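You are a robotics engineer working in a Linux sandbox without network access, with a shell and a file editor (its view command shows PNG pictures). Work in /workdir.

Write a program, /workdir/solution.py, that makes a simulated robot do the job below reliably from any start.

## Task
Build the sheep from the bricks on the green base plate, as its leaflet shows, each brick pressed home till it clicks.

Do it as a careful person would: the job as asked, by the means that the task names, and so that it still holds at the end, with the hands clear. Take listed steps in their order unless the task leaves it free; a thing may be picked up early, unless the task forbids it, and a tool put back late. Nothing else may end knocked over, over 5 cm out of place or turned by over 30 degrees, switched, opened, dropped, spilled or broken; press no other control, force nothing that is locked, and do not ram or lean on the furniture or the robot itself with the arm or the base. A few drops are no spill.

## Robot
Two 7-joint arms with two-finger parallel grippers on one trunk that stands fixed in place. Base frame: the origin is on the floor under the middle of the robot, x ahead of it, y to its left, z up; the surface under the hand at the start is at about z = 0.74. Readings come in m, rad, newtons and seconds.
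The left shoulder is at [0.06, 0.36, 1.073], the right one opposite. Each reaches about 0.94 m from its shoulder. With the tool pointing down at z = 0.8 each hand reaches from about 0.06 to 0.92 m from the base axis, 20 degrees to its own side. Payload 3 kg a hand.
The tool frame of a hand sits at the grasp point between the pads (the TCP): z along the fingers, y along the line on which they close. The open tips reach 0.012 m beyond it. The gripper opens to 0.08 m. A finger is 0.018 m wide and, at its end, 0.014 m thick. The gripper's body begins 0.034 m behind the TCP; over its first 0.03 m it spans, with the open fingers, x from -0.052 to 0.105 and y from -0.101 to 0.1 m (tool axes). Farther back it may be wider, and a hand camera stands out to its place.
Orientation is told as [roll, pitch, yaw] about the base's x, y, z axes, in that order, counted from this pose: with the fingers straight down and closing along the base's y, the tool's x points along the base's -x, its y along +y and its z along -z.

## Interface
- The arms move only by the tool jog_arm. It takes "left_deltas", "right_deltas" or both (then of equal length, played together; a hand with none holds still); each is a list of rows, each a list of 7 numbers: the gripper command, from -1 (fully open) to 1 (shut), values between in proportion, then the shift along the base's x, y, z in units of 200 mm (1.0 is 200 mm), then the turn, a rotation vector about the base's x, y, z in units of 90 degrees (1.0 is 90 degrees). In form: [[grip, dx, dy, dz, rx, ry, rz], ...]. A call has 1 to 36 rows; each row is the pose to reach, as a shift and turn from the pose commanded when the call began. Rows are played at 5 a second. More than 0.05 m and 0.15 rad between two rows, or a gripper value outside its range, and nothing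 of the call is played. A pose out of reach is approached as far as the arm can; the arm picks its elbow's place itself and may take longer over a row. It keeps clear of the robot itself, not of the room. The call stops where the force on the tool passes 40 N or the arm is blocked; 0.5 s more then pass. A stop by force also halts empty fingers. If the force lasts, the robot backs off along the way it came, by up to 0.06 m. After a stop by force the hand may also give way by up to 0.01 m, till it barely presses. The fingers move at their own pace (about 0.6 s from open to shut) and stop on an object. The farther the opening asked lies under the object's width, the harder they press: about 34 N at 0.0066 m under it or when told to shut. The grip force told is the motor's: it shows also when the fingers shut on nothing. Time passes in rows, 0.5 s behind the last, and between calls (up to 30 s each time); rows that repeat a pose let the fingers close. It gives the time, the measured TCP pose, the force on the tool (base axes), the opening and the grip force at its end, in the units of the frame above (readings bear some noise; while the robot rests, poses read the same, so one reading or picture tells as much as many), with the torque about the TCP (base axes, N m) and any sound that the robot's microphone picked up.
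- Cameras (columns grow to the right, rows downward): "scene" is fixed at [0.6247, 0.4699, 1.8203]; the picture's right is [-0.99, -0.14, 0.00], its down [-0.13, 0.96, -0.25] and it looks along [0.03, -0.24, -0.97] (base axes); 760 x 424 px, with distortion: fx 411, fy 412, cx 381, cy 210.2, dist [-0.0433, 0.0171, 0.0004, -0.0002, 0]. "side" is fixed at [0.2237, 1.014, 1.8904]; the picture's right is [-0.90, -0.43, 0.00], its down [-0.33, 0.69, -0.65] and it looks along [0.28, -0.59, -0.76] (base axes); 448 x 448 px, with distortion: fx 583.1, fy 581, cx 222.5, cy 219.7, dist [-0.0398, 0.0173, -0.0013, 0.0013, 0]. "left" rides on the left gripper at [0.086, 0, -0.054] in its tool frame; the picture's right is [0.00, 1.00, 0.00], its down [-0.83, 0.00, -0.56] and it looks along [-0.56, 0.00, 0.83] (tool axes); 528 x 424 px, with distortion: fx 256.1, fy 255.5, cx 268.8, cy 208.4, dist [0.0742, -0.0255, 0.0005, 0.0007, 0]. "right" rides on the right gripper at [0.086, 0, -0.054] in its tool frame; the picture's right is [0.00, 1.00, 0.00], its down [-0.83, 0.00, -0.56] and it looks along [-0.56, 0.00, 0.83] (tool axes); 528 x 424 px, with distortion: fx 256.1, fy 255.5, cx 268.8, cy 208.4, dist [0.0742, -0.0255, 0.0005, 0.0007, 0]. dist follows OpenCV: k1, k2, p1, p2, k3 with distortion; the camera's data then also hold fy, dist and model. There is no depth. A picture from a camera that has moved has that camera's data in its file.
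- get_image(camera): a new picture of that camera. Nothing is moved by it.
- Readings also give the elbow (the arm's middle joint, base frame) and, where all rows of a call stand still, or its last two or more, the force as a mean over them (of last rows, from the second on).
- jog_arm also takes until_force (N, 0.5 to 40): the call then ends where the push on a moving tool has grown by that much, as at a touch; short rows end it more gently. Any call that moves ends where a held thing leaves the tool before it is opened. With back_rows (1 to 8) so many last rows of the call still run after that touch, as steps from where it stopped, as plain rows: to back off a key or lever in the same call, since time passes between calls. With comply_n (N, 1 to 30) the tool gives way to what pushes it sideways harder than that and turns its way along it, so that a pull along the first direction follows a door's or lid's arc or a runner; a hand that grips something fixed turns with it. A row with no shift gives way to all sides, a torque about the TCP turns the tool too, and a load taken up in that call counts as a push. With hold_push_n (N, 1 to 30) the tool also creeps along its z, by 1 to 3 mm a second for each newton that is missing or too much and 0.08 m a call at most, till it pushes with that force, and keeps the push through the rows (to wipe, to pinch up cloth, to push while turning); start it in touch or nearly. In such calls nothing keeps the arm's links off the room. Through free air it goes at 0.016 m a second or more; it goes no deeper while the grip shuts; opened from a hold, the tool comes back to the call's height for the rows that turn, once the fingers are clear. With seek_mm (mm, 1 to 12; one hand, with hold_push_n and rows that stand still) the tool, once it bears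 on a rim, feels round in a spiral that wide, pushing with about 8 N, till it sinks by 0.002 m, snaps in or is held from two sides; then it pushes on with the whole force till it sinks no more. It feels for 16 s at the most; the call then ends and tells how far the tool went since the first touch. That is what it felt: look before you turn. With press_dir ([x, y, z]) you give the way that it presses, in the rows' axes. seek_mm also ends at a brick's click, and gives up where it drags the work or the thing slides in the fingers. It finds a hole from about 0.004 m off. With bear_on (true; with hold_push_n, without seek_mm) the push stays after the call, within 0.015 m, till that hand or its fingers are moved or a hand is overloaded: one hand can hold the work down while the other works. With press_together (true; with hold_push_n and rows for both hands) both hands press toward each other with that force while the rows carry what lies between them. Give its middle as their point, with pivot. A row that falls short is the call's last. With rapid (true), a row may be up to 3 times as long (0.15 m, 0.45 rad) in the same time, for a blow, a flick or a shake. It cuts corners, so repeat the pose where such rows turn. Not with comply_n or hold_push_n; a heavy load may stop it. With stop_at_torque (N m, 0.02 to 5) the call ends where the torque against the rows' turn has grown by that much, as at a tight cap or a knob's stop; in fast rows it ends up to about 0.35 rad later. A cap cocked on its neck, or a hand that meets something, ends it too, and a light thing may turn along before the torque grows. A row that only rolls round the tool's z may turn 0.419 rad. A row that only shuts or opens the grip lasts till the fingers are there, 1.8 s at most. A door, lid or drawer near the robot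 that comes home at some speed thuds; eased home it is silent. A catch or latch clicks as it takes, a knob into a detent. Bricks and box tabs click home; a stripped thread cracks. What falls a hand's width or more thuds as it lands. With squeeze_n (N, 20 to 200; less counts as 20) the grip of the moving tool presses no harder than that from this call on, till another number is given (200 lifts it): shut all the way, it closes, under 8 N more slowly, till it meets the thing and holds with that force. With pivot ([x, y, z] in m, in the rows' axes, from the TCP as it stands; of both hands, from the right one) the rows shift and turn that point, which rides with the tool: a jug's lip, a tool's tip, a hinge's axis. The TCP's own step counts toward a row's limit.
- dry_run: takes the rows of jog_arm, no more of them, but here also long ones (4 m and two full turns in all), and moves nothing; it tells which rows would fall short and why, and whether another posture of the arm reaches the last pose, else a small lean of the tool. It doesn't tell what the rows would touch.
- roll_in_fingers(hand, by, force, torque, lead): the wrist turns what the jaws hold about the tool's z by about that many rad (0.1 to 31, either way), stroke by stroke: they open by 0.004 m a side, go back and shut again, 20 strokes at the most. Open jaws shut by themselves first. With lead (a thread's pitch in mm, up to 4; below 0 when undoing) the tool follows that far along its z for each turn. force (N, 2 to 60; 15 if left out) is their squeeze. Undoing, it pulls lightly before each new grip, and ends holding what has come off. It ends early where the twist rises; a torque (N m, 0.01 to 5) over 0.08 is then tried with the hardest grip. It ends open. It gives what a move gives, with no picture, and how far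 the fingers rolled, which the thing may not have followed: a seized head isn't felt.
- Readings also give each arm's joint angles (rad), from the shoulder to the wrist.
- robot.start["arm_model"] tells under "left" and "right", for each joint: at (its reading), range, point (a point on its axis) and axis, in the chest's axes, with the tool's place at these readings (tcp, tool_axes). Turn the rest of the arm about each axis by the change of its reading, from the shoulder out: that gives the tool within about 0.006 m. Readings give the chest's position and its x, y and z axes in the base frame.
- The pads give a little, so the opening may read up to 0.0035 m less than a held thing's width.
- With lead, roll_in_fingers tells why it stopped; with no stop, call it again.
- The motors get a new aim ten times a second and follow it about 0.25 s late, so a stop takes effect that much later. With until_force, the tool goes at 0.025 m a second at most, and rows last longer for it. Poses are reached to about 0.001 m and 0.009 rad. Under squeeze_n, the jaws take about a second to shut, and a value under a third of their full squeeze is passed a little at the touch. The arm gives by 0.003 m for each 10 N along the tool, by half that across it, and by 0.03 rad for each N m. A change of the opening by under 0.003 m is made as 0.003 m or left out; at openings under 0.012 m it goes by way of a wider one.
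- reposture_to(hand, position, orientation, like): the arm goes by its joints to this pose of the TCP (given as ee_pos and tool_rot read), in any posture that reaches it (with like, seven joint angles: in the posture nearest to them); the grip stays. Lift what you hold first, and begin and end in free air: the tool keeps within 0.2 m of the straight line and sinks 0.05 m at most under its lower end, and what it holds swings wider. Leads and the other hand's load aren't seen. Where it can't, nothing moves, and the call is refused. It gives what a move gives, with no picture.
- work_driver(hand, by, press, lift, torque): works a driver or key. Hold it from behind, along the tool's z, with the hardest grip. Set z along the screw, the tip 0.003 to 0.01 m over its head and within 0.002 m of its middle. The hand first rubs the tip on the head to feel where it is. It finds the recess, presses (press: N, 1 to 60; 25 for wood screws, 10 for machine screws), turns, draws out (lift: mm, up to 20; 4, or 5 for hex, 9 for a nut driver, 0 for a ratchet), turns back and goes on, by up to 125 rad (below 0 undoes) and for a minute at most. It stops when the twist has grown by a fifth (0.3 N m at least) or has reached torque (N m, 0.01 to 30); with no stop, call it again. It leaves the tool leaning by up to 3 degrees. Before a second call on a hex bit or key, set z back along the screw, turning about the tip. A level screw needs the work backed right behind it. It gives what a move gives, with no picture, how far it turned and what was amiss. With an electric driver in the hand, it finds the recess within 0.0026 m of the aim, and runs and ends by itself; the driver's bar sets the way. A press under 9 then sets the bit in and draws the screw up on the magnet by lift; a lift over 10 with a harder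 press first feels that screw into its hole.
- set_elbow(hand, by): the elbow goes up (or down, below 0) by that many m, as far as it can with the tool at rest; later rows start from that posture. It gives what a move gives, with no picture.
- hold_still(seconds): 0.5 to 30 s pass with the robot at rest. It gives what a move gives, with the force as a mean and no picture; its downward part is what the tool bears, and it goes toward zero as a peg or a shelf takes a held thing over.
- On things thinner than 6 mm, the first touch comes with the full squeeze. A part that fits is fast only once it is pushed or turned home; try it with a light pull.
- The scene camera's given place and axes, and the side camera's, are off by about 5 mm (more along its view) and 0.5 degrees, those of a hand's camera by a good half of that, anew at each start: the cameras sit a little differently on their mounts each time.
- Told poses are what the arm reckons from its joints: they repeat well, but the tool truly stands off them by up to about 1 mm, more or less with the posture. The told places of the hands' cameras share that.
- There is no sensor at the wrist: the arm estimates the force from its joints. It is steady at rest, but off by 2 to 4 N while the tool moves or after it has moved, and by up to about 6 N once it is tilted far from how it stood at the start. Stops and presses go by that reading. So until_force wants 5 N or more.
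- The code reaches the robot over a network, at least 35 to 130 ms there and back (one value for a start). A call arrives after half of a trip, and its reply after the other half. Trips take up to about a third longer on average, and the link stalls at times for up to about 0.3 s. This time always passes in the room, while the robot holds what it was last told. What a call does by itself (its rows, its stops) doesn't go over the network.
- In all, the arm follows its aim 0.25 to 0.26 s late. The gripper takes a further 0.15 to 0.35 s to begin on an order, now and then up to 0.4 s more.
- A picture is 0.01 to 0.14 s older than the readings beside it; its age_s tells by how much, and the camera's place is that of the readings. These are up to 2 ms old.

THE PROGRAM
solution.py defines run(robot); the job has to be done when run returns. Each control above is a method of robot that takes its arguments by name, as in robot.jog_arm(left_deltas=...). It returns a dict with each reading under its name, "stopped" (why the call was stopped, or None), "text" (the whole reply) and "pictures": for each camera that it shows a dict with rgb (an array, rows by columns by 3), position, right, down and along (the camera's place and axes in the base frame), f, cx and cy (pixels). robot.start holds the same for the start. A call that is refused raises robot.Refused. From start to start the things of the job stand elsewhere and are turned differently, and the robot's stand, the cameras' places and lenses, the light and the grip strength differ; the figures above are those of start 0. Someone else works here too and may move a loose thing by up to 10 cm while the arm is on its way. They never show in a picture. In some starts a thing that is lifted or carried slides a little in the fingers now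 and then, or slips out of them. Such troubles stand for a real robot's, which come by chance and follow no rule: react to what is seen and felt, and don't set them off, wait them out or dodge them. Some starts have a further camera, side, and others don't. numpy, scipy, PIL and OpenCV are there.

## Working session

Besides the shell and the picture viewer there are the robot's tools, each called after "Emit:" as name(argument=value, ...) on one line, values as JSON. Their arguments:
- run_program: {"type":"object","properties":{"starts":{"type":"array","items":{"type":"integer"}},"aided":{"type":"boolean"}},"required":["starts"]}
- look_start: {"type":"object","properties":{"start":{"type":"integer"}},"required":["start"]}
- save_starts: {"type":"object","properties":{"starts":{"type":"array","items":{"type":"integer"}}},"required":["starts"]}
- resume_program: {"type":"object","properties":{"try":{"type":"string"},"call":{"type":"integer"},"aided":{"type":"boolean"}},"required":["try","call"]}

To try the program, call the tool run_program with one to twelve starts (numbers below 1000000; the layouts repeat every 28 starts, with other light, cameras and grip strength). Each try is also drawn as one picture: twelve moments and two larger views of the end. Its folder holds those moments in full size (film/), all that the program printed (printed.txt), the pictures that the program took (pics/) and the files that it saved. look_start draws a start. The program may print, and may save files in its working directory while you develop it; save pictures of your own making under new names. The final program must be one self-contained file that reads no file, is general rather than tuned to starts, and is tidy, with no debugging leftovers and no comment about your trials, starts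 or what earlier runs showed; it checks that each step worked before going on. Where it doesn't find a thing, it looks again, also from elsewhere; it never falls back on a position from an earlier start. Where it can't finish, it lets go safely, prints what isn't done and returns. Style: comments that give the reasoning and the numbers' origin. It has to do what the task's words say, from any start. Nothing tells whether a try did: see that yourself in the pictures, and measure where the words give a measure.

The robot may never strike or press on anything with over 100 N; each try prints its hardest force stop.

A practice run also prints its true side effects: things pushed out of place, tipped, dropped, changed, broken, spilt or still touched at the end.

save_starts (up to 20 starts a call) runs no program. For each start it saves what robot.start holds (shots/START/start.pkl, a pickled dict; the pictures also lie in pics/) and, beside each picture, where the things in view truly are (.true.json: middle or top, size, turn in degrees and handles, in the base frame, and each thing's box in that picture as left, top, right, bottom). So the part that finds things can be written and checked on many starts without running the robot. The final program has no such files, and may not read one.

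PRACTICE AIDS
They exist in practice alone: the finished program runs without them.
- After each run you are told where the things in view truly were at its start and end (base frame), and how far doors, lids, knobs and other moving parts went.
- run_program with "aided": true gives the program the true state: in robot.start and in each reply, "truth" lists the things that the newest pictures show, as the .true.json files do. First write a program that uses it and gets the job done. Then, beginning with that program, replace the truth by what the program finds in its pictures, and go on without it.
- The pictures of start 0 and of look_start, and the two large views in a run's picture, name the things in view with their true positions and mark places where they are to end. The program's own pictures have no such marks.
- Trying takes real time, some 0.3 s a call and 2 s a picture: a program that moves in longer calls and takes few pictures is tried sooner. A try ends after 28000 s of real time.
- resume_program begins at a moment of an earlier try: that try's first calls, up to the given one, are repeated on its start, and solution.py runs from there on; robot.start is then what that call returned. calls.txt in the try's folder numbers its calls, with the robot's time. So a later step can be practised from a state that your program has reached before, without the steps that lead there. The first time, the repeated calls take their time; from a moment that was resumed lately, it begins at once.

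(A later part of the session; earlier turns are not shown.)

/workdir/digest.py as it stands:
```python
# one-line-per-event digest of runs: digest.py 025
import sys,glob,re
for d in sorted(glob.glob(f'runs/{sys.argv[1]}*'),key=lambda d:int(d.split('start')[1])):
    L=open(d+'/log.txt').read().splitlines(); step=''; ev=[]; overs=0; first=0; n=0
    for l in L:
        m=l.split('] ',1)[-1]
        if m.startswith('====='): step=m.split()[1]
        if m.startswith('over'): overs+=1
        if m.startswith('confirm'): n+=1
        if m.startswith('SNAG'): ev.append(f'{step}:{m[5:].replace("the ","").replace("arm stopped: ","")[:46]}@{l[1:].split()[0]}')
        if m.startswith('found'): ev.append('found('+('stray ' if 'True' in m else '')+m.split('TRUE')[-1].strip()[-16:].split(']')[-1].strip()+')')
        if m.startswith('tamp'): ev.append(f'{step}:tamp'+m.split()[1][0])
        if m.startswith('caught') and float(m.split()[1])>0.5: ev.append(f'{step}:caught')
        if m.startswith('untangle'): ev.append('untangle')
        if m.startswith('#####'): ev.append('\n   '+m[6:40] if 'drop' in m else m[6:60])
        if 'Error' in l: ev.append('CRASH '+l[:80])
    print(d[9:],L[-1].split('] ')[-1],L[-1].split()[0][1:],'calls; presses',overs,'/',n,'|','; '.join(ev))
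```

Emit:
run_program(starts=[168,170,172,176,177,179,180,183,184,186,187,189], aided=true)

```text
start 168: the program ran to its end; ended at 754 s after 530 calls; force stops 0; side effects: none; picture: runs/038_start168/film.png
truly, at the start (base frame, m): green base plate middle [0.678, 0.313, 0.745], turned 41.0 degrees; black two-by-two brick middle [0.625, 0.576, 0.752], turned 101.0 degrees; black two-by-two brick middle [0.467, -0.011, 0.752], turned 179.0 degrees; white two-by-six building plate middle [0.744, -0.069, 0.745], turned -66.0 degrees; white two-by-four brick middle [0.832, 0.516, 0.752], turned 71.0 degrees; white two-by-four brick middle [0.605, 0.495, 0.752], turned 12.0 degrees; white two-by-four brick middle [0.513, 0.304, 0.752], turned 99.0 degrees; white two-by-two sloped brick middle [0.503, 0.465, 0.752], turned 66.0 degrees; white two-by-two brick middle [0.443, 0.182, 0.752], turned 150.0 degrees; white two-by-four building plate middle [0.447, 0.384, 0.745], turned 86.0 degrees; red two-by-two building plate middle [0.562, 0.003, 0.745], turned -78.0 degrees; black two-by-three brick middle [0.525, 0.201, 0.752], turned -9.0 degrees; black one-by-four building plate middle [0.716, 0.491, 0.745], turned 132.0 degrees; black two-by-two sloped brick middle [0.511, 0.119, 0.752], turned 79.0 degrees; white one-by-two brick middle [0.402, 0.419, 0.752], turned -93.0 degrees; yellow round brick middle [0.547, -0.132, 0.752], turned -100.0 degrees
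truly, at the end (base frame, m): green base plate middle [0.673, 0.312, 0.745], turned 41.0 degrees; black two-by-two brick middle [0.698, 0.333, 0.758], turned 41.0 degrees; black two-by-two brick middle [0.649, 0.291, 0.758], turned -139.0 degrees; white two-by-six building plate middle [0.673, 0.312, 0.771], turned 41.0 degrees; white two-by-four brick middle [0.673, 0.312, 0.803], turned 41.0 degrees; white two-by-four brick middle [0.649, 0.291, 0.784], turned 41.0 degrees; white two-by-four brick middle [0.697, 0.333, 0.784], turned 41.0 degrees; white two-by-two sloped brick middle [0.709, 0.344, 0.803], turned 41.0 degrees; white two-by-two brick middle [0.637, 0.281, 0.803], turned 131.0 degrees; white two-by-four building plate middle [0.673, 0.312, 0.816], turned 41.0 degrees; red two-by-two building plate middle [0.637, 0.281, 0.816], turned -49.0 degrees; black two-by-three brick middle [0.631, 0.275, 0.828], turned 41.0 degrees; black one-by-four building plate middle [0.642, 0.286, 0.841], turned 131.0 degrees; black two-by-two sloped brick middle [0.624, 0.27, 0.848], turned -139.0 degrees; white one-by-two brick middle [0.642, 0.286, 0.854], turned -49.0 degrees; yellow round brick middle [0.701, 0.378, 0.758], turned -139.0 degrees
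Starting afresh: the black 1x4 plate isn't where it was.
Trying again: the black slope has missed its studs.
Trying again: the black slope has missed its studs.
Trying again: the black slope has missed its studs.
The sheep is built.

start 170: the program ran to its end; ended at 665 s after 449 calls; force stops 0; side effects: none; picture: runs/038_start170/film.png
truly, at the start (base frame, m): green base plate middle [0.523, 0.299, 0.745], turned 95.0 degrees; black two-by-two brick middle [0.63, 0.326, 0.752], turned 13.0 degrees; black two-by-two brick middle [0.52, 0.07, 0.752], turned -26.0 degrees; white two-by-six building plate middle [0.773, -0.08, 0.745], turned -128.0 degrees; white two-by-four brick middle [0.363, 0.345, 0.752], turned -122.0 degrees; white two-by-four brick middle [0.734, 0.375, 0.752], turned 28.0 degrees; white two-by-four brick middle [0.65, 0.247, 0.752], turned -171.0 degrees; white two-by-two sloped brick middle [0.643, 0.409, 0.752], turned -74.0 degrees; white two-by-two brick middle [0.74, 0.148, 0.752], turned 28.0 degrees; white two-by-four building plate middle [0.594, 0.546, 0.745], turned -57.0 degrees; red two-by-two building plate middle [0.546, -0.032, 0.745], turned -151.0 degrees; black two-by-three brick middle [0.75, 0.266, 0.752], turned -125.0 degrees; black one-by-four building plate middle [0.636, 0.641, 0.745], turned 69.0 degrees; black two-by-two sloped brick middle [0.633, 0.19, 0.752], turned -60.0 degrees; white one-by-two brick middle [0.476, 0.552, 0.752], turned -169.0 degrees; yellow round brick middle [0.553, 0.166, 0.752], turned 160.0 degrees
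truly, at the end (base frame, m): green base plate middle [0.518, 0.298, 0.745], turned 95.0 degrees; black two-by-two brick middle [0.521, 0.266, 0.758], turned 5.0 degrees; black two-by-two brick middle [0.515, 0.33, 0.758], turned 5.0 degrees; white two-by-six building plate middle [0.518, 0.298, 0.771], turned -85.0 degrees; white two-by-four brick middle [0.515, 0.33, 0.784], turned -85.0 degrees; white two-by-four brick middle [0.518, 0.298, 0.803], turned 95.0 degrees; white two-by-four brick middle [0.521, 0.266, 0.784], turned -85.0 degrees; white two-by-two sloped brick middle [0.522, 0.25, 0.803], turned -85.0 degrees; white two-by-two brick middle [0.514, 0.346, 0.803], turned 95.0 degrees; white two-by-four building plate middle [0.518, 0.298, 0.816], turned -85.0 degrees; red two-by-two building plate middle [0.514, 0.346, 0.816], turned -85.0 degrees; black two-by-three brick middle [0.513, 0.354, 0.829], turned 95.0 degrees; black one-by-four building plate middle [0.514, 0.338, 0.841], turned 5.0 degrees; black two-by-two sloped brick middle [0.512, 0.362, 0.848], turned 95.0 degrees; white one-by-two brick middle [0.514, 0.338, 0.854], turned -175.0 degrees; yellow round brick middle [0.556, 0.237, 0.758], turned -85.0 degrees
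The sheep is built.

start 172: the program ran to its end; ended at 741 s after 464 calls; force stops 1, the hardest at 40 N; side effects: none; picture: runs/038_start172/film.png
truly, at the start (base frame, m): green base plate middle [0.484, 0.036, 0.745], turned 61.0 degrees; black two-by-two brick middle [0.575, 0.373, 0.752], turned -140.0 degrees; black two-by-two brick middle [0.576, -0.187, 0.752], turned 106.0 degrees; white two-by-six building plate middle [0.663, -0.009, 0.745], turned 25.0 degrees; white two-by-four brick middle [0.514, 0.277, 0.752], turned 164.0 degrees; white two-by-four brick middle [0.662, 0.585, 0.752], turned 132.0 degrees; white two-by-four brick middle [0.779, 0.247, 0.752], turned 8.0 degrees; white two-by-two sloped brick middle [0.81, 0.391, 0.752], turned 10.0 degrees; white two-by-two brick middle [0.704, 0.214, 0.752], turned 107.0 degrees; white two-by-four building plate middle [0.647, 0.481, 0.745], turned 132.0 degrees; red two-by-two building plate middle [0.617, -0.102, 0.745], turned 38.0 degrees; black two-by-three brick middle [0.596, 0.262, 0.752], turned 153.0 degrees; black one-by-four building plate middle [0.716, 0.328, 0.745], turned -142.0 degrees; black two-by-two sloped brick middle [0.788, -0.026, 0.752], turned -167.0 degrees; white one-by-two brick middle [0.806, 0.111, 0.752], turned -178.0 degrees; yellow round brick middle [0.726, -0.187, 0.752], turned 110.0 degrees
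truly, at the end (base frame, m): green base plate middle [0.472, 0.041, 0.745], turned 60.0 degrees; black two-by-two brick middle [0.456, 0.013, 0.758], turned 150.0 degrees; black two-by-two brick middle [0.488, 0.069, 0.758], turned 150.0 degrees; white two-by-six building plate middle [0.472, 0.041, 0.771], turned 60.0 degrees; white two-by-four brick middle [0.488, 0.069, 0.784], turned 60.0 degrees; white two-by-four brick middle [0.471, 0.041, 0.803], turned 60.0 degrees; white two-by-four brick middle [0.455, 0.013, 0.784], turned 60.0 degrees; white two-by-two sloped brick middle [0.496, 0.083, 0.803], turned 60.0 degrees; white two-by-two brick middle [0.447, -0.001, 0.803], turned 60.0 degrees; white two-by-four building plate middle [0.471, 0.041, 0.816], turned 60.0 degrees; red two-by-two building plate middle [0.447, 0.0, 0.816], turned 60.0 degrees; black two-by-three brick middle [0.443, -0.007, 0.829], turned 60.0 degrees; black one-by-four building plate middle [0.451, 0.006, 0.841], turned 150.0 degrees; black two-by-two sloped brick middle [0.439, -0.014, 0.848], turned -120.0 degrees; white one-by-two brick middle [0.451, 0.007, 0.854], turned 150.0 degrees; yellow round brick middle [0.476, 0.112, 0.758], turned 150.0 degrees
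The sheep is built.

start 176: the program ran to its end; ended at 709 s after 456 calls; force stops 0; side effects: none; picture: runs/038_start176/film.png
truly, at the start (base frame, m): green base plate middle [0.632, 0.35, 0.745], turned -9.0 degrees; black two-by-two brick middle [0.769, 0.45, 0.752], turned 22.0 degrees; black two-by-two brick middle [0.73, 0.217, 0.752], turned -176.0 degrees; white two-by-six building plate middle [0.569, 0.104, 0.745], turned -138.0 degrees; white two-by-four brick middle [0.773, 0.656, 0.752], turned -40.0 degrees; white two-by-four brick middle [0.623, 0.639, 0.752], turned -166.0 degrees; white two-by-four brick middle [0.788, 0.538, 0.752], turned 70.0 degrees; white two-by-two sloped brick middle [0.697, 0.664, 0.752], turned 128.0 degrees; white two-by-two brick middle [0.472, 0.258, 0.752], turned -148.0 degrees; white two-by-four building plate middle [0.506, 0.468, 0.745], turned 95.0 degrees; red two-by-two building plate middle [0.633, 0.248, 0.745], turned -91.0 degrees; black two-by-three brick middle [0.445, 0.176, 0.752], turned -53.0 degrees; black one-by-four building plate middle [0.626, 0.461, 0.745], turned 174.0 degrees; black two-by-two sloped brick middle [0.742, 0.034, 0.752], turned -61.0 degrees; white one-by-two brick middle [0.878, 0.331, 0.752], turned 130.0 degrees; yellow round brick middle [0.835, 0.26, 0.752], turned -99.0 degrees
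truly, at the end (base frame, m): green base plate middle [0.635, 0.35, 0.745], turned -10.0 degrees; black two-by-two brick middle [0.604, 0.355, 0.758], turned -10.0 degrees; black two-by-two brick middle [0.667, 0.344, 0.758], turned 170.0 degrees; white two-by-six building plate middle [0.635, 0.35, 0.771], turned 170.0 degrees; white two-by-four brick middle [0.635, 0.35, 0.803], turned -10.0 degrees; white two-by-four brick middle [0.604, 0.355, 0.784], turned 170.0 degrees; white two-by-four brick middle [0.667, 0.344, 0.784], turned -10.0 degrees; white two-by-two sloped brick middle [0.682, 0.342, 0.803], turned -10.0 degrees; white two-by-two brick middle [0.588, 0.358, 0.803], turned -100.0 degrees; white two-by-four building plate middle [0.635, 0.35, 0.816], turned 170.0 degrees; red two-by-two building plate middle [0.588, 0.358, 0.816], turned 170.0 degrees; black two-by-three brick middle [0.58, 0.36, 0.829], turned -10.0 degrees; black one-by-four building plate middle [0.596, 0.357, 0.841], turned 80.0 degrees; black two-by-two sloped brick middle [0.572, 0.361, 0.848], turned 170.0 degrees; white one-by-two brick middle [0.596, 0.357, 0.854], turned 80.0 degrees; yellow round brick middle [0.704, 0.37, 0.758], turned 170.0 degrees
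Starting afresh: the black slope isn't where it was.
The sheep is built.

start 177: the program ran to its end; ended at 870 s after 575 calls; force stops 0; side effects: none; picture: runs/038_start177/film.png
truly, at the start (base frame, m): green base plate middle [0.671, 0.177, 0.745], turned -111.0 degrees; black two-by-two brick middle [0.582, 0.381, 0.752], turned -138.0 degrees; black two-by-two brick middle [0.498, 0.161, 0.752], turned -115.0 degrees; white two-by-six building plate middle [0.462, 0.058, 0.745], turned -130.0 degrees; white two-by-four brick middle [0.689, 0.385, 0.752], turned -50.0 degrees; white two-by-four brick middle [0.722, 0.501, 0.752], turned 153.0 degrees; white two-by-four brick middle [0.736, -0.049, 0.752], turned 102.0 degrees; white two-by-two sloped brick middle [0.821, 0.221, 0.752], turned 173.0 degrees; white two-by-two brick middle [0.562, 0.054, 0.752], turned 159.0 degrees; white two-by-four building plate middle [0.442, 0.554, 0.745], turned 112.0 degrees; red two-by-two building plate middle [0.72, -0.142, 0.745], turned 57.0 degrees; black two-by-three brick middle [0.811, 0.073, 0.752], turned -86.0 degrees; black one-by-four building plate middle [0.539, 0.287, 0.745], turned -19.0 degrees; black two-by-two sloped brick middle [0.752, 0.048, 0.752], turned 81.0 degrees; white one-by-two brick middle [0.429, 0.248, 0.752], turned -136.0 degrees; yellow round brick middle [0.561, -0.187, 0.752], turned -81.0 degrees
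truly, at the end (base frame, m): green base plate middle [0.674, 0.178, 0.745], turned -107.0 degrees; black two-by-two brick middle [0.665, 0.148, 0.758], turned -107.0 degrees; black two-by-two brick middle [0.683, 0.209, 0.758], turned -107.0 degrees; white two-by-six building plate middle [0.674, 0.178, 0.771], turned -107.0 degrees; white two-by-four brick middle [0.683, 0.209, 0.784], turned -107.0 degrees; white two-by-four brick middle [0.674, 0.179, 0.803], turned 73.0 degrees; white two-by-four brick middle [0.665, 0.148, 0.784], turned 73.0 degrees; white two-by-two sloped brick middle [0.688, 0.224, 0.803], turned 73.0 degrees; white two-by-two brick middle [0.66, 0.133, 0.803], turned 163.0 degrees; white two-by-four building plate middle [0.674, 0.178, 0.816], turned 73.0 degrees; red two-by-two building plate middle [0.66, 0.133, 0.816], turned 73.0 degrees; black two-by-three brick middle [0.657, 0.125, 0.829], turned 73.0 degrees; black one-by-four building plate middle [0.662, 0.14, 0.841], turned -17.0 degrees; black two-by-two sloped brick middle [0.655, 0.117, 0.848], turned -107.0 degrees; white one-by-two brick middle [0.662, 0.14, 0.854], turned 163.0 degrees; yellow round brick middle [0.662, 0.249, 0.758], turned -107.0 degrees
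Starting afresh: the black 2x2 brick has slipped out of the fingers.
Starting afresh: the white 2x4 brick has slipped out of the fingers.
Starting afresh: the white 1x2 brick has slipped out of the fingers.
Trying again: the white 1x2 brick has missed its studs.
Trying again: the white 1x2 brick has missed its studs.
The sheep is built.

start 179: the program ran to its end; ended at 1256 s after 852 calls; force stops 3, the hardest at 40 N; side effects: none; picture: runs/038_start179/film.png
truly, at the start (base frame, m): green base plate middle [0.497, 0.296, 0.745], turned 90.0 degrees; black two-by-two brick middle [0.538, 0.107, 0.752], turned -131.0 degrees; black two-by-two brick middle [0.75, 0.011, 0.752], turned -129.0 degrees; white two-by-six building plate middle [0.627, 0.185, 0.745], turned 131.0 degrees; white two-by-four brick middle [0.774, 0.381, 0.752], turned -62.0 degrees; white two-by-four brick middle [0.423, 0.43, 0.752], turned -32.0 degrees; white two-by-four brick middle [0.388, 0.188, 0.752], turned -102.0 degrees; white two-by-two sloped brick middle [0.678, 0.278, 0.752], turned 108.0 degrees; white two-by-two brick middle [0.616, -0.075, 0.752], turned 38.0 degrees; white two-by-four building plate middle [0.68, 0.439, 0.745], turned -148.0 degrees; red two-by-two building plate middle [0.701, -0.078, 0.745], turned 169.0 degrees; black two-by-three brick middle [0.864, -0.045, 0.752], turned -28.0 degrees; black one-by-four building plate middle [0.638, 0.364, 0.745], turned 160.0 degrees; black two-by-two sloped brick middle [0.677, 0.026, 0.752], turned -168.0 degrees; white one-by-two brick middle [0.677, 0.549, 0.752], turned -60.0 degrees; yellow round brick middle [0.449, 0.026, 0.752], turned -60.0 degrees
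truly, at the end (base frame, m): green base plate middle [0.496, 0.285, 0.745], turned 91.0 degrees; black two-by-two brick middle [0.496, 0.253, 0.758], turned -89.0 degrees; black two-by-two brick middle [0.496, 0.317, 0.758], turned -89.0 degrees; white two-by-six building plate middle [0.496, 0.285, 0.771], turned 91.0 degrees; white two-by-four brick middle [0.496, 0.285, 0.803], turned -89.0 degrees; white two-by-four brick middle [0.496, 0.253, 0.784], turned -89.0 degrees; white two-by-four brick middle [0.496, 0.317, 0.784], turned -89.0 degrees; white two-by-two sloped brick middle [0.497, 0.237, 0.803], turned -89.0 degrees; white two-by-two brick middle [0.496, 0.333, 0.803], turned 91.0 degrees; white two-by-four building plate middle [0.496, 0.285, 0.816], turned -89.0 degrees; red two-by-two building plate middle [0.496, 0.333, 0.816], turned -179.0 degrees; black two-by-three brick middle [0.496, 0.341, 0.828], turned 91.0 degrees; black one-by-four building plate middle [0.496, 0.325, 0.841], turned -180.0 degrees; black two-by-two sloped brick middle [0.495, 0.349, 0.848], turned 91.0 degrees; white one-by-two brick middle [0.496, 0.325, 0.854], turned 0.0 degrees; yellow round brick middle [0.529, 0.221, 0.758], turned -89.0 degrees
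Trying again: the black 2x2 brick has missed its studs.
Trying again: the white slope has missed its studs.
Trying again: the white slope has missed its studs.
Trying again: the white 2x4 plate has missed its studs.
Trying again: the white 2x4 plate has missed its studs.
Trying again: the white 2x4 plate has missed its studs.
Trying again: the white 2x4 plate has missed its studs.
Starting afresh: the left arm stopped: stopped in row 1 (left hand): the force on the tool passed its limit at 40 N (the readings are from after the stop); the commanded pose is now the measured one.
Starting afresh: the red 2x2 plate isn't standing anywhere.
Starting afresh: the red 2x2 plate had to be let go leaning.
Starting afresh: the red 2x2 plate had to be let go leaning.
Starting afresh: the black 2x3 brick isn't standing anywhere.
Trying again: the black slope has missed its studs.
The sheep is built.

start 180: the program ran to its end; ended at 659 s after 446 calls; force stops 0; side effects: none; picture: runs/038_start180/film.png
truly, at the start (base frame, m): green base plate middle [0.509, 0.323, 0.745], turned -50.0 degrees; black two-by-two brick middle [0.674, 0.419, 0.752], turned 52.0 degrees; black two-by-two brick middle [0.75, 0.151, 0.752], turned 88.0 degrees; white two-by-six building plate middle [0.391, 0.05, 0.745], turned 20.0 degrees; white two-by-four brick middle [0.68, 0.212, 0.752], turned -113.0 degrees; white two-by-four brick middle [0.486, 0.65, 0.752], turned 75.0 degrees; white two-by-four brick middle [0.61, 0.117, 0.752], turned -150.0 degrees; white two-by-two sloped brick middle [0.747, 0.301, 0.752], turned 54.0 degrees; white two-by-two brick middle [0.608, -0.094, 0.752], turned 140.0 degrees; white two-by-four building plate middle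 [0.448, 0.537, 0.745], turned -78.0 degrees; red two-by-two building plate middle [0.638, -0.017, 0.745], turned -65.0 degrees; black two-by-three brick middle [0.521, 0.152, 0.752], turned 52.0 degrees; black one-by-four building plate middle [0.714, 0.552, 0.745], turned -112.0 degrees; black two-by-two sloped brick middle [0.675, 0.357, 0.752], turned -126.0 degrees; white one-by-two brick middle [0.463, 0.454, 0.752], turned 167.0 degrees; yellow round brick middle [0.703, -0.025, 0.752], turned 75.0 degrees
truly, at the end (base frame, m): green base plate middle [0.513, 0.321, 0.745], turned -50.0 degrees; black two-by-two brick middle [0.534, 0.296, 0.758], turned 40.0 degrees; black two-by-two brick middle [0.493, 0.345, 0.758], turned 40.0 degrees; white two-by-six building plate middle [0.513, 0.321, 0.771], turned 130.0 degrees; white two-by-four brick middle [0.534, 0.296, 0.784], turned -50.0 degrees; white two-by-four brick middle [0.513, 0.321, 0.803], turned -50.0 degrees; white two-by-four brick middle [0.493, 0.345, 0.784], turned -50.0 degrees; white two-by-two sloped brick middle [0.544, 0.284, 0.803], turned -50.0 degrees; white two-by-two brick middle [0.482, 0.357, 0.803], turned -140.0 degrees; white two-by-four building plate middle [0.513, 0.321, 0.816], turned -50.0 degrees; red two-by-two building plate middle [0.482, 0.357, 0.816], turned -50.0 degrees; black two-by-three brick middle [0.477, 0.364, 0.829], turned 130.0 degrees; black one-by-four building plate middle [0.487, 0.351, 0.841], turned -140.0 degrees; black two-by-two sloped brick middle [0.472, 0.37, 0.848], turned 130.0 degrees; white one-by-two brick middle [0.487, 0.351, 0.854], turned -140.0 degrees; yellow round brick middle [0.579, 0.292, 0.758], turned 40.0 degrees
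Trying again: the white 2x4 plate has missed its studs.
The sheep is built.

start 183: the program ran to its end; ended at 689 s after 461 calls; force stops 0; side effects: none; picture: runs/038_start183/film.png
truly, at the start (base frame, m): green base plate middle [0.582, 0.243, 0.745], turned 90.0 degrees; black two-by-two brick middle [0.576, 0.474, 0.752], turned 158.0 degrees; black two-by-two brick middle [0.501, 0.276, 0.752], turned -159.0 degrees; white two-by-six building plate middle [0.714, 0.379, 0.745], turned 102.0 degrees; white two-by-four brick middle [0.499, 0.442, 0.752], turned -119.0 degrees; white two-by-four brick middle [0.497, 0.528, 0.752], turned 164.0 degrees; white two-by-four brick middle [0.613, 0.088, 0.752], turned -163.0 degrees; white two-by-two sloped brick middle [0.479, 0.346, 0.752], turned -60.0 degrees; white two-by-two brick middle [0.502, -0.082, 0.752], turned 100.0 degrees; white two-by-four building plate middle [0.653, 0.628, 0.745], turned 45.0 degrees; red two-by-two building plate middle [0.661, 0.008, 0.745], turned 17.0 degrees; black two-by-three brick middle [0.749, 0.189, 0.752], turned 6.0 degrees; black one-by-four building plate middle [0.658, 0.496, 0.745], turned -68.0 degrees; black two-by-two sloped brick middle [0.53, 0.109, 0.752], turned -169.0 degrees; white one-by-two brick middle [0.69, 0.202, 0.752], turned 137.0 degrees; yellow round brick middle [0.451, 0.201, 0.752], turned -50.0 degrees
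truly, at the end (base frame, m): green base plate middle [0.58, 0.242, 0.745], turned 89.0 degrees; black two-by-two brick middle [0.58, 0.21, 0.758], turned 179.0 degrees; black two-by-two brick middle [0.58, 0.274, 0.758], turned -91.0 degrees; white two-by-six building plate middle [0.58, 0.242, 0.771], turned 89.0 degrees; white two-by-four brick middle [0.58, 0.21, 0.784], turned -91.0 degrees; white two-by-four brick middle [0.58, 0.242, 0.803], turned 89.0 degrees; white two-by-four brick middle [0.58, 0.274, 0.784], turned -91.0 degrees; white two-by-two sloped brick middle [0.581, 0.29, 0.803], turned 89.0 degrees; white two-by-two brick middle [0.579, 0.194, 0.803], turned 89.0 degrees; white two-by-four building plate middle [0.58, 0.242, 0.816], turned 89.0 degrees; red two-by-two building plate middle [0.579, 0.194, 0.816], turned -1.0 degrees; black two-by-three brick middle [0.579, 0.186, 0.829], turned -91.0 degrees; black one-by-four building plate middle [0.579, 0.202, 0.841], turned 179.0 degrees; black two-by-two sloped brick middle [0.579, 0.178, 0.848], turned -91.0 degrees; white one-by-two brick middle [0.579, 0.202, 0.854], turned 179.0 degrees; yellow round brick middle [0.549, 0.307, 0.758], turned -90.0 degrees
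Starting afresh: the white 2x4 brick has slipped out of the fingers.
The sheep is built.

start 184: the program ran to its end; ended at 1144 s after 595 calls; force stops 0; side effects: none; picture: runs/038_start184/film.png
truly, at the start (base frame, m): green base plate middle [0.536, 0.222, 0.745], turned -112.0 degrees; black two-by-two brick middle [0.858, 0.37, 0.752], turned 87.0 degrees; black two-by-two brick middle [0.784, -0.119, 0.752], turned -173.0 degrees; white two-by-six building plate middle [0.737, 0.381, 0.745], turned -35.0 degrees; white two-by-four brick middle [0.861, 0.493, 0.752], turned -22.0 degrees; white two-by-four brick middle [0.528, 0.504, 0.752], turned 11.0 degrees; white two-by-four brick middle [0.695, -0.125, 0.752], turned 68.0 degrees; white two-by-two sloped brick middle [0.772, 0.508, 0.752], turned -75.0 degrees; white two-by-two brick middle [0.765, 0.12, 0.752], turned -115.0 degrees; white two-by-four building plate middle [0.631, 0.45, 0.745], turned 130.0 degrees; red two-by-two building plate middle [0.784, 0.189, 0.745], turned -57.0 degrees; black two-by-three brick middle [0.772, -0.039, 0.752], turned 87.0 degrees; black one-by-four building plate middle [0.542, 0.432, 0.745], turned 128.0 degrees; black two-by-two sloped brick middle [0.739, 0.048, 0.752], turned 119.0 degrees; white one-by-two brick middle [0.705, 0.636, 0.752], turned 50.0 degrees; yellow round brick middle [0.859, -0.13, 0.752], turned -169.0 degrees
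truly, at the end (base frame, m): green base plate middle [0.538, 0.225, 0.745], turned -112.0 degrees; black two-by-two brick middle [0.55, 0.254, 0.758], turned 158.0 degrees; black two-by-two brick middle [0.525, 0.195, 0.758], turned 158.0 degrees; white two-by-six building plate middle [0.538, 0.225, 0.771], turned -112.0 degrees; white two-by-four brick middle [0.538, 0.225, 0.803], turned -112.0 degrees; white two-by-four brick middle [0.55, 0.254, 0.784], turned -112.0 degrees; white two-by-four brick middle [0.525, 0.195, 0.784], turned 68.0 degrees; white two-by-two sloped brick middle [0.556, 0.269, 0.803], turned 68.0 degrees; white two-by-two brick middle [0.519, 0.18, 0.803], turned -112.0 degrees; white two-by-four building plate middle [0.538, 0.225, 0.816], turned 68.0 degrees; red two-by-two building plate middle [0.519, 0.18, 0.816], turned -22.0 degrees; black two-by-three brick middle [0.516, 0.173, 0.829], turned 68.0 degrees; black one-by-four building plate middle [0.522, 0.188, 0.841], turned 157.0 degrees; black two-by-two sloped brick middle [0.513, 0.165, 0.848], turned -113.0 degrees; white one-by-two brick middle [0.522, 0.188, 0.854], turned -23.0 degrees; yellow round brick middle [0.859, -0.13, 0.752], turned -169.0 degrees
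Starting afresh: the yellow round brick can't be got at.
Starting afresh: the yellow round brick can't be got at.
Starting afresh: the yellow round brick can't be got at.
Starting afresh: the yellow round brick can't be got at.
Starting afresh: the yellow round brick can't be got at.
Starting afresh: the yellow round brick can't be got at.
Starting afresh: the yellow round brick can't be got at.
Starting afresh: the yellow round brick can't be got at.
Starting afresh: the yellow round brick can't be got at.
Starting afresh: the yellow round brick can't be got at.
Starting afresh: the yellow round brick can't be got at.
Giving up: the yellow round brick can't be got at. Not built in: yellow round brick.

start 186: the program ran to its end; ended at 824 s after 517 calls; force stops 0; side effects: none; picture: runs/038_start186/film.png
truly, at the start (base frame, m): green base plate middle [0.58, 0.29, 0.745], turned -81.0 degrees; black two-by-two brick middle [0.428, 0.638, 0.752], turned 140.0 degrees; black two-by-two brick middle [0.666, 0.427, 0.752], turned -39.0 degrees; white two-by-six building plate middle [0.408, 0.048, 0.745], turned 71.0 degrees; white two-by-four brick middle [0.65, 0.61, 0.752], turned -108.0 degrees; white two-by-four brick middle [0.457, 0.412, 0.752], turned 160.0 degrees; white two-by-four brick middle [0.633, 0.114, 0.752], turned -27.0 degrees; white two-by-two sloped brick middle [0.683, 0.247, 0.752], turned -144.0 degrees; white two-by-two brick middle [0.635, -0.113, 0.752], turned -173.0 degrees; white two-by-four building plate middle [0.756, 0.301, 0.745], turned -11.0 degrees; red two-by-two building plate middle [0.786, 0.034, 0.745], turned 5.0 degrees; black two-by-three brick middle [0.408, 0.278, 0.752], turned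 108.0 degrees; black one-by-four building plate middle [0.507, 0.575, 0.745], turned -163.0 degrees; black two-by-two sloped brick middle [0.72, 0.107, 0.752], turned 125.0 degrees; white one-by-two brick middle [0.752, 0.494, 0.752], turned -50.0 degrees; yellow round brick middle [0.51, 0.032, 0.752], turned -66.0 degrees
truly, at the end (base frame, m): green base plate middle [0.579, 0.294, 0.745], turned -81.0 degrees; black two-by-two brick middle [0.584, 0.263, 0.758], turned 99.0 degrees; black two-by-two brick middle [0.574, 0.326, 0.758], turned -81.0 degrees; white two-by-six building plate middle [0.579, 0.294, 0.771], turned 99.0 degrees; white two-by-four brick middle [0.579, 0.294, 0.803], turned -81.0 degrees; white two-by-four brick middle [0.574, 0.326, 0.784], turned 99.0 degrees; white two-by-four brick middle [0.584, 0.263, 0.784], turned -81.0 degrees; white two-by-two sloped brick middle [0.572, 0.342, 0.803], turned 99.0 degrees; white two-by-two brick middle [0.586, 0.247, 0.803], turned -172.0 degrees; white two-by-four building plate middle [0.579, 0.294, 0.816], turned -81.0 degrees; red two-by-two building plate middle [0.586, 0.247, 0.816], turned 98.0 degrees; black two-by-three brick middle [0.587, 0.239, 0.829], turned 98.0 degrees; black one-by-four building plate middle [0.585, 0.254, 0.841], turned -171.0 degrees; black two-by-two sloped brick middle [0.589, 0.231, 0.848], turned -82.0 degrees; white one-by-two brick middle [0.585, 0.254, 0.854], turned 8.0 degrees; yellow round brick middle [0.538, 0.353, 0.758], turned 8.0 degrees
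Starting afresh: the white 2x4 brick has slipped out of the fingers.
Starting afresh: the white 2x2 brick has slipped out of the fingers.
Starting afresh: the red 2x2 plate has slipped out of the fingers.
The sheep is built.

start 187: the program ran to its end; ended at 833 s after 546 calls; force stops 0; side effects: none; picture: runs/038_start187/film.png
truly, at the start (base frame, m): green base plate middle [0.682, 0.277, 0.745], turned -3.0 degrees; black two-by-two brick middle [0.818, 0.644, 0.752], turned 61.0 degrees; black two-by-two brick middle [0.589, 0.414, 0.752], turned 135.0 degrees; white two-by-six building plate middle [0.739, 0.003, 0.745], turned 120.0 degrees; white two-by-four brick middle [0.562, 0.559, 0.752], turned -63.0 degrees; white two-by-four brick middle [0.744, 0.687, 0.752], turned 53.0 degrees; white two-by-four brick middle [0.544, 0.15, 0.752], turned -180.0 degrees; white two-by-two sloped brick middle [0.552, 0.318, 0.752], turned 68.0 degrees; white two-by-two brick middle [0.741, 0.168, 0.752], turned 148.0 degrees; white two-by-four building plate middle [0.737, 0.523, 0.745], turned -172.0 degrees; red two-by-two building plate middle [0.847, -0.077, 0.745], turned 172.0 degrees; black two-by-three brick middle [0.809, 0.303, 0.752], turned -169.0 degrees; black one-by-four building plate middle [0.709, 0.405, 0.745], turned 27.0 degrees; black two-by-two sloped brick middle [0.839, 0.009, 0.752], turned -65.0 degrees; white one-by-two brick middle [0.493, 0.336, 0.752], turned 110.0 degrees; yellow round brick middle [0.514, 0.238, 0.752], turned 87.0 degrees
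truly, at the end (base frame, m): green base plate middle [0.681, 0.277, 0.745], turned -3.0 degrees; black two-by-two brick middle [0.713, 0.275, 0.758], turned -3.0 degrees; black two-by-two brick middle [0.649, 0.279, 0.758], turned 87.0 degrees; white two-by-six building plate middle [0.681, 0.277, 0.771], turned 177.0 degrees; white two-by-four brick middle [0.681, 0.277, 0.803], turned -3.0 degrees; white two-by-four brick middle [0.713, 0.275, 0.784], turned -3.0 degrees; white two-by-four brick middle [0.649, 0.279, 0.784], turned 177.0 degrees; white two-by-two sloped brick middle [0.633, 0.28, 0.803], turned 177.0 degrees; white two-by-two brick middle [0.729, 0.274, 0.803], turned 177.0 degrees; white two-by-four building plate middle [0.681, 0.277, 0.816], turned 177.0 degrees; red two-by-two building plate middle [0.729, 0.274, 0.816], turned 177.0 degrees; black two-by-three brick middle [0.737, 0.273, 0.829], turned 177.0 degrees; black one-by-four building plate middle [0.721, 0.274, 0.841], turned 87.0 degrees; black two-by-two sloped brick middle [0.745, 0.273, 0.848], turned -3.0 degrees; white one-by-two brick middle [0.721, 0.274, 0.854], turned 87.0 degrees; yellow round brick middle [0.615, 0.249, 0.758], turned 86.0 degrees
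Starting afresh: the yellow round brick wasn't gripped.
The sheep is built.

start 189: the program ran to its end; ended at 713 s after 466 calls; force stops 0; side effects: none; picture: runs/038_start189/film.png
truly, at the start (base frame, m): green base plate middle [0.636, 0.251, 0.745], turned 86.0 degrees; black two-by-two brick middle [0.647, 0.461, 0.752], turned 93.0 degrees; black two-by-two brick middle [0.518, 0.246, 0.752], turned -112.0 degrees; white two-by-six building plate middle [0.799, 0.1, 0.745], turned 143.0 degrees; white two-by-four brick middle [0.386, 0.603, 0.752], turned -138.0 degrees; white two-by-four brick middle [0.798, 0.529, 0.752], turned 63.0 degrees; white two-by-four brick middle [0.658, 0.08, 0.752], turned -147.0 degrees; white two-by-two sloped brick middle [0.672, 0.592, 0.752], turned 171.0 degrees; white two-by-two brick middle [0.531, 0.116, 0.752], turned 148.0 degrees; white two-by-four building plate middle [0.534, 0.386, 0.745], turned -117.0 degrees; red two-by-two building plate middle [0.797, -0.014, 0.745], turned -47.0 degrees; black two-by-three brick middle [0.76, 0.276, 0.752], turned -84.0 degrees; black one-by-four building plate middle [0.543, 0.628, 0.745], turned 11.0 degrees; black two-by-two sloped brick middle [0.457, 0.229, 0.752], turned 92.0 degrees; white one-by-two brick middle [0.622, 0.405, 0.752], turned 82.0 degrees; yellow round brick middle [0.642, -0.051, 0.752], turned -145.0 degrees
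truly, at the end (base frame, m): green base plate middle [0.635, 0.252, 0.745], turned 86.0 degrees; black two-by-two brick middle [0.633, 0.22, 0.758], turned 86.0 degrees; black two-by-two brick middle [0.637, 0.284, 0.758], turned -94.0 degrees; white two-by-six building plate middle [0.635, 0.252, 0.771], turned 86.0 degrees; white two-by-four brick middle [0.633, 0.22, 0.784], turned 86.0 degrees; white two-by-four brick middle [0.635, 0.252, 0.803], turned 86.0 degrees; white two-by-four brick middle [0.637, 0.284, 0.784], turned -94.0 degrees; white two-by-two sloped brick middle [0.639, 0.3, 0.803], turned 86.0 degrees; white two-by-four building plate middle [0.635, 0.252, 0.816], turned -94.0 degrees; red two-by-two building plate middle [0.631, 0.204, 0.816], turned 86.0 degrees; black two-by-three brick middle [0.631, 0.196, 0.829], turned 86.0 degrees; black one-by-four building plate middle [0.632, 0.212, 0.841], turned -4.0 degrees; black two-by-two sloped brick middle [0.63, 0.189, 0.848], turned -94.0 degrees; white one-by-two brick middle [0.632, 0.212, 0.854], turned -4.0 degrees; yellow round brick middle [0.608, 0.319, 0.758], turned -94.0 degrees; turned column middle [0.58, -0.61, 0.765], turned -90.0 degrees
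Starting afresh: the white 2x4 brick doesn't sit right in the fingers.
The sheep is built.
```

```bash
cd /workdir && cp final_c.py solution.py; python3 digest.py 038 | cut -c1-420
```

```text
start168 END 15 real 1156 cpu 63 530 calls; presses 18 / 15 | 11:black 1x4 plate isn't where it was@360
start170 END 15 real 974 cpu 60 449 calls; presses 15 / 15 | 
start172 END 15 real 1093 cpu 58 464 calls; presses 15 / 15 | 
start176 END 15 real 1010 cpu 55 456 calls; presses 15 / 15 | 12:black slope isn't where it was@371
start177 END 15 real 1267 cpu 67 575 calls; presses 17 / 15 | 1:black 2x2 brick has slipped out of fingers@96; found(tilt 0 mine 0); 6:white 2x4 brick has slipped out of fingers@247; found(tilt 0 mine 0); 13:white 1x2 brick has slipped out of fingers@470; found(tilt 0 mine 0)
start179 END 15 real 1833 cpu 87 852 calls; presses 23 / 15 | 9:left stopped in row 1 (left hand): force on to@369; 9:red 2x2 plate isn't standing anywhere@433; found(stray ilt 180 mine 180); 9:red 2x2 plate had to be let go leaning@508; found(stray tilt 90 mine 90); 9:red 2x2 plate had to be let go leaning@544; found(tilt 0 mine 0); 10:black 2x3 brick isn't standing anywhere@643; found(tilt 0 mine 2); 12:tampT
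start180 END 15 real 989 cpu 54 446 calls; presses 16 / 15 | 
start183 END 15 real 1042 cpu 57 460 calls; presses 15 / 15 | 6:white 2x4 brick has slipped out of fingers@210; found(tilt 0 mine 0); untangle
start184 END 14 real 1571 cpu 267 595 calls; presses 14 / 14 | 14:yellow round brick can't be got at@480; 14:yellow round brick can't be got at@490; 14:yellow round brick can't be got at@500; 14:yellow round brick can't be got at@510; 14:yellow round brick can't be got at@520; 14:yellow round brick can't be got at@530; 14:yellow round brick can't be got at@540; 14:yellow round brick can't be got at@550; 14:yellow rou
start186 END 15 real 1148 cpu 65 517 calls; presses 15 / 15 | 3:white 2x4 brick has slipped out of fingers@143; found(tilt 0 mine 0); 7:white 2x2 brick has slipped out of fingers@267; found(tilt 0 mine 0); 9:red 2x2 plate has slipped out of fingers@342; found(stray tilt 1 mine 1)
start187 END 15 real 1175 cpu 59 546 calls; presses 15 / 15 | 14:yellow round brick wasn't gripped@496; found(tilt 0 mine 1)
start189 END 15 real 1100 cpu 57 466 calls; presses 15 / 15 | 4:white 2x4 brick doesn't sit right in fingers@167
```

```bash
cd /workdir && sed -n '/===== 14/,$p' runs/038_start184/log.txt | head -14 | cut -c1-200; echo ....; grep -n -B22 -A26 'SNAG the left arm' runs/038_start179/log.txt | cut -c1-190; grep 'reply stopped' runs/038_start17[29]/log.txt | cut -c1-150
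```

```text
[477 v77] ===== 14 yellow round brick
[480 v78] table 1 far 1 doubt 0 plate [0.538 0.224] 
[480 v78] SNAG the yellow round brick can't be got at
[483 v79] table 1 far 1 doubt 0 plate [0.538 0.224] 
[486 v80] table 1 far 1 doubt 0 plate [0.538 0.224] 
[486 v80] ===== 14 yellow round brick
[490 v81] table 1 far 1 doubt 0 plate [0.538 0.223] 
[490 v81] SNAG the yellow round brick can't be got at
[493 v82] table 1 far 1 doubt 0 plate [0.538 0.223] 
[496 v83] table 1 far 1 doubt 0 plate [0.538 0.223] 
[496 v83] ===== 14 yellow round brick
[500 v84] table 1 far 1 doubt 0 plate [0.538 0.224] 
[500 v84] SNAG the yellow round brick can't be got at
[503 v85] table 1 far 1 doubt 0 plate [0.538 0.224] 
....
271-[344 v76] press off [ 4.3 -0.7 13.3 -4.  -0. ] to home [ 0.73 -0.07  3.7  -3.57  0.  ] F [-2.7  1.4 33.3] o 0.0306 []
272-[345 v76] eased off [0.2 0.  0.4 0.  0. ] to home [ 0.93 -0.07  3.8  -3.57  0.  ] F [-1.9  0.5  2.9] o 0.0306 []
273-[346 v77] plate 0.6 0.0 0.94 0.0
274-[349 v78] caught -0.04 TRUE [0. 2. 5.] tilt 0
275-[351 v79] plate 0.61 0.0 0.94 0.0
276-[353 v80] held 0.79 slid 0.74 1.3 swivel 0.8 0.70 0.00 -0.70 | 0 30 -0
277-[353 v80] plate 0.61 0.0 0.94 0.0
278-[353 v80] sight -0.13 -0.93 8.40 | -3 0 -4 TRUE [ 0. -1.  8.] tilt 0
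279-[354 v80] over -0.0,-0.8 off [ 0.4 -0.2  0.1 -4.  -0. ] to home [-0.41 -0.24  5.5  -3.68  0.  ] F [-1.3 -0.7 -1.2] o 0.0306 []
280-[355 v80] touch off [ 0.6 -0.1  1.  -4.  -0. ] to home [ 0.59 -0.14  3.   -3.68  0.  ] F [-2.2 -1.   3.4] o 0.0306 []
281-[356 v80] press off [ 1.7 -0.2  3.8 -3.  -0. ] to home [ 0.59 -0.14  2.8  -2.68  0.  ] F [-2.3 -0.4  9.4] o 0.0306 []
282-[357 v80] press off [ 2.7 -0.4  6.6 -4.  -0. ] to home [ 0.49 -0.14  2.6  -3.68  0.  ] F [-3.  -1.7 16.5] o 0.0306 []
283-[358 v80] reply None click
284-[358 v80] press off [ 3.7 -0.4  6.8 -3.  -0. ] to home [ 0.29 -0.24 -0.2  -2.68  0.  ] F [ 1.7 -1.  16.4] o 0.0306 ['click']
285-[359 v80] eased off [ 0.2 -0.1  0.4  1.  -0. ] to home [ 0.49 -0.34 -0.1  -1.68  0.  ] F [-2.2 -0.4  3.4] o 0.0306 ['click']
286-[362 v81] confirm 0.0 TRUE [1. 0. 0.] tilt 0
287-[362 v81] plate 0.61 0.0 0.93 0.0
288-[362 v81] ===== 9 red 2x2 plate
289-[362 v81] pick red 2x2 plate left [ 0.701 -0.078  0.753 -1.755  0.   ] opening 0.039
290-[365 v82] table 6 far 0 doubt 0 plate [0.5   0.293] 
291-[365 v82] hover 0.77 True
292-[369 v82] reply stopped in row 1 (left hand): the force on the tool passed its limit at 40 N (the readings are from after the stop); the commanded pose is now the measured one None
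293:[369 v82] SNAG the left arm stopped: stopped in row 1 (left hand): the force on the tool passed its limit at 40 N (the readings are from after the stop); the commanded pose is now the me
294-[372 v83] table 5 far 0 doubt 0 plate [0.5   0.293] 
295-[375 v84] table 5 far 0 doubt 0 plate [0.5   0.293] 
296-[375 v84] ===== 9 red 2x2 plate
297-[382 v85] table 5 far 0 doubt 0 plate [0.499 0.292] 
298-[384 v86] table 5 far 0 doubt 0 plate [0.499 0.292] 
299-[389 v87] table 5 far 0 doubt 0 plate [0.499 0.292] 
300-[391 v88] table 5 far 0 doubt 0 plate [0.499 0.292] 
301-[393 v89] table 5 far 0 doubt 0 plate [0.499 0.292] 
302-[395 v90] table 5 far 0 doubt 0 plate [0.499 0.292] 
303-[397 v91] table 5 far 0 doubt 0 plate [0.499 0.292] 
304-[399 v92] table 5 far 0 doubt 0 plate [0.499 0.292] 
305-[405 v93] table 5 far 0 doubt 0 plate [0.499 0.292] 
306-[407 v94] table 5 far 0 doubt 0 plate [0.499 0.292] 
307-[412 v95] table 5 far 0 doubt 0 plate [0.499 0.292] 
308-[414 v96] table 5 far 0 doubt 0 plate [0.499 0.292] 
309-[416 v97] table 5 far 0 doubt 0 plate [0.499 0.292] 
310-[418 v98] table 5 far 0 doubt 0 plate [0.499 0.292] 
311-[420 v99] table 5 far 0 doubt 0 plate [0.499 0.292] 
312-[422 v100] table 5 far 0 doubt 0 plate [0.499 0.292] 
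313-[426 v101] table 5 far 0 doubt 0 plate [0.499 0.292] 
314-[428 v102] table 5 far 0 doubt 0 plate [0.499 0.292] 
315-[430 v103] table 5 far 0 doubt 1 plate [0.499 0.292] 
316-[433 v104] table 5 far 0 doubt 1 plate [0.499 0.292] 
317-[433 v104] SNAG the red 2x2 plate isn't standing anywhere
318-[437 v105] table 5 far 0 doubt 2 plate [0.499 0.292] 
319-[443 v106] table 5 far 0 doubt 2 plate [0.499 0.292] 
runs/038_start172/log.txt:[135 v31] reply stopped in row 2 (left hand): the force on the tool passed its limit at 40 N (the readings are from after th
runs/038_start179/log.txt:[125 v32] reply stopped in row 2 (left hand): the force on the tool passed its limit at 40 N (the readings are from after th
runs/038_start179/log.txt:[369 v82] reply stopped in row 1 (left hand): the force on the tool passed its limit at 40 N (the readings are from after th
runs/038_start179/log.txt:[782 v180] reply stopped in row 2 (left hand): the force on the tool passed its limit at 40 N (the readings are from after t
```

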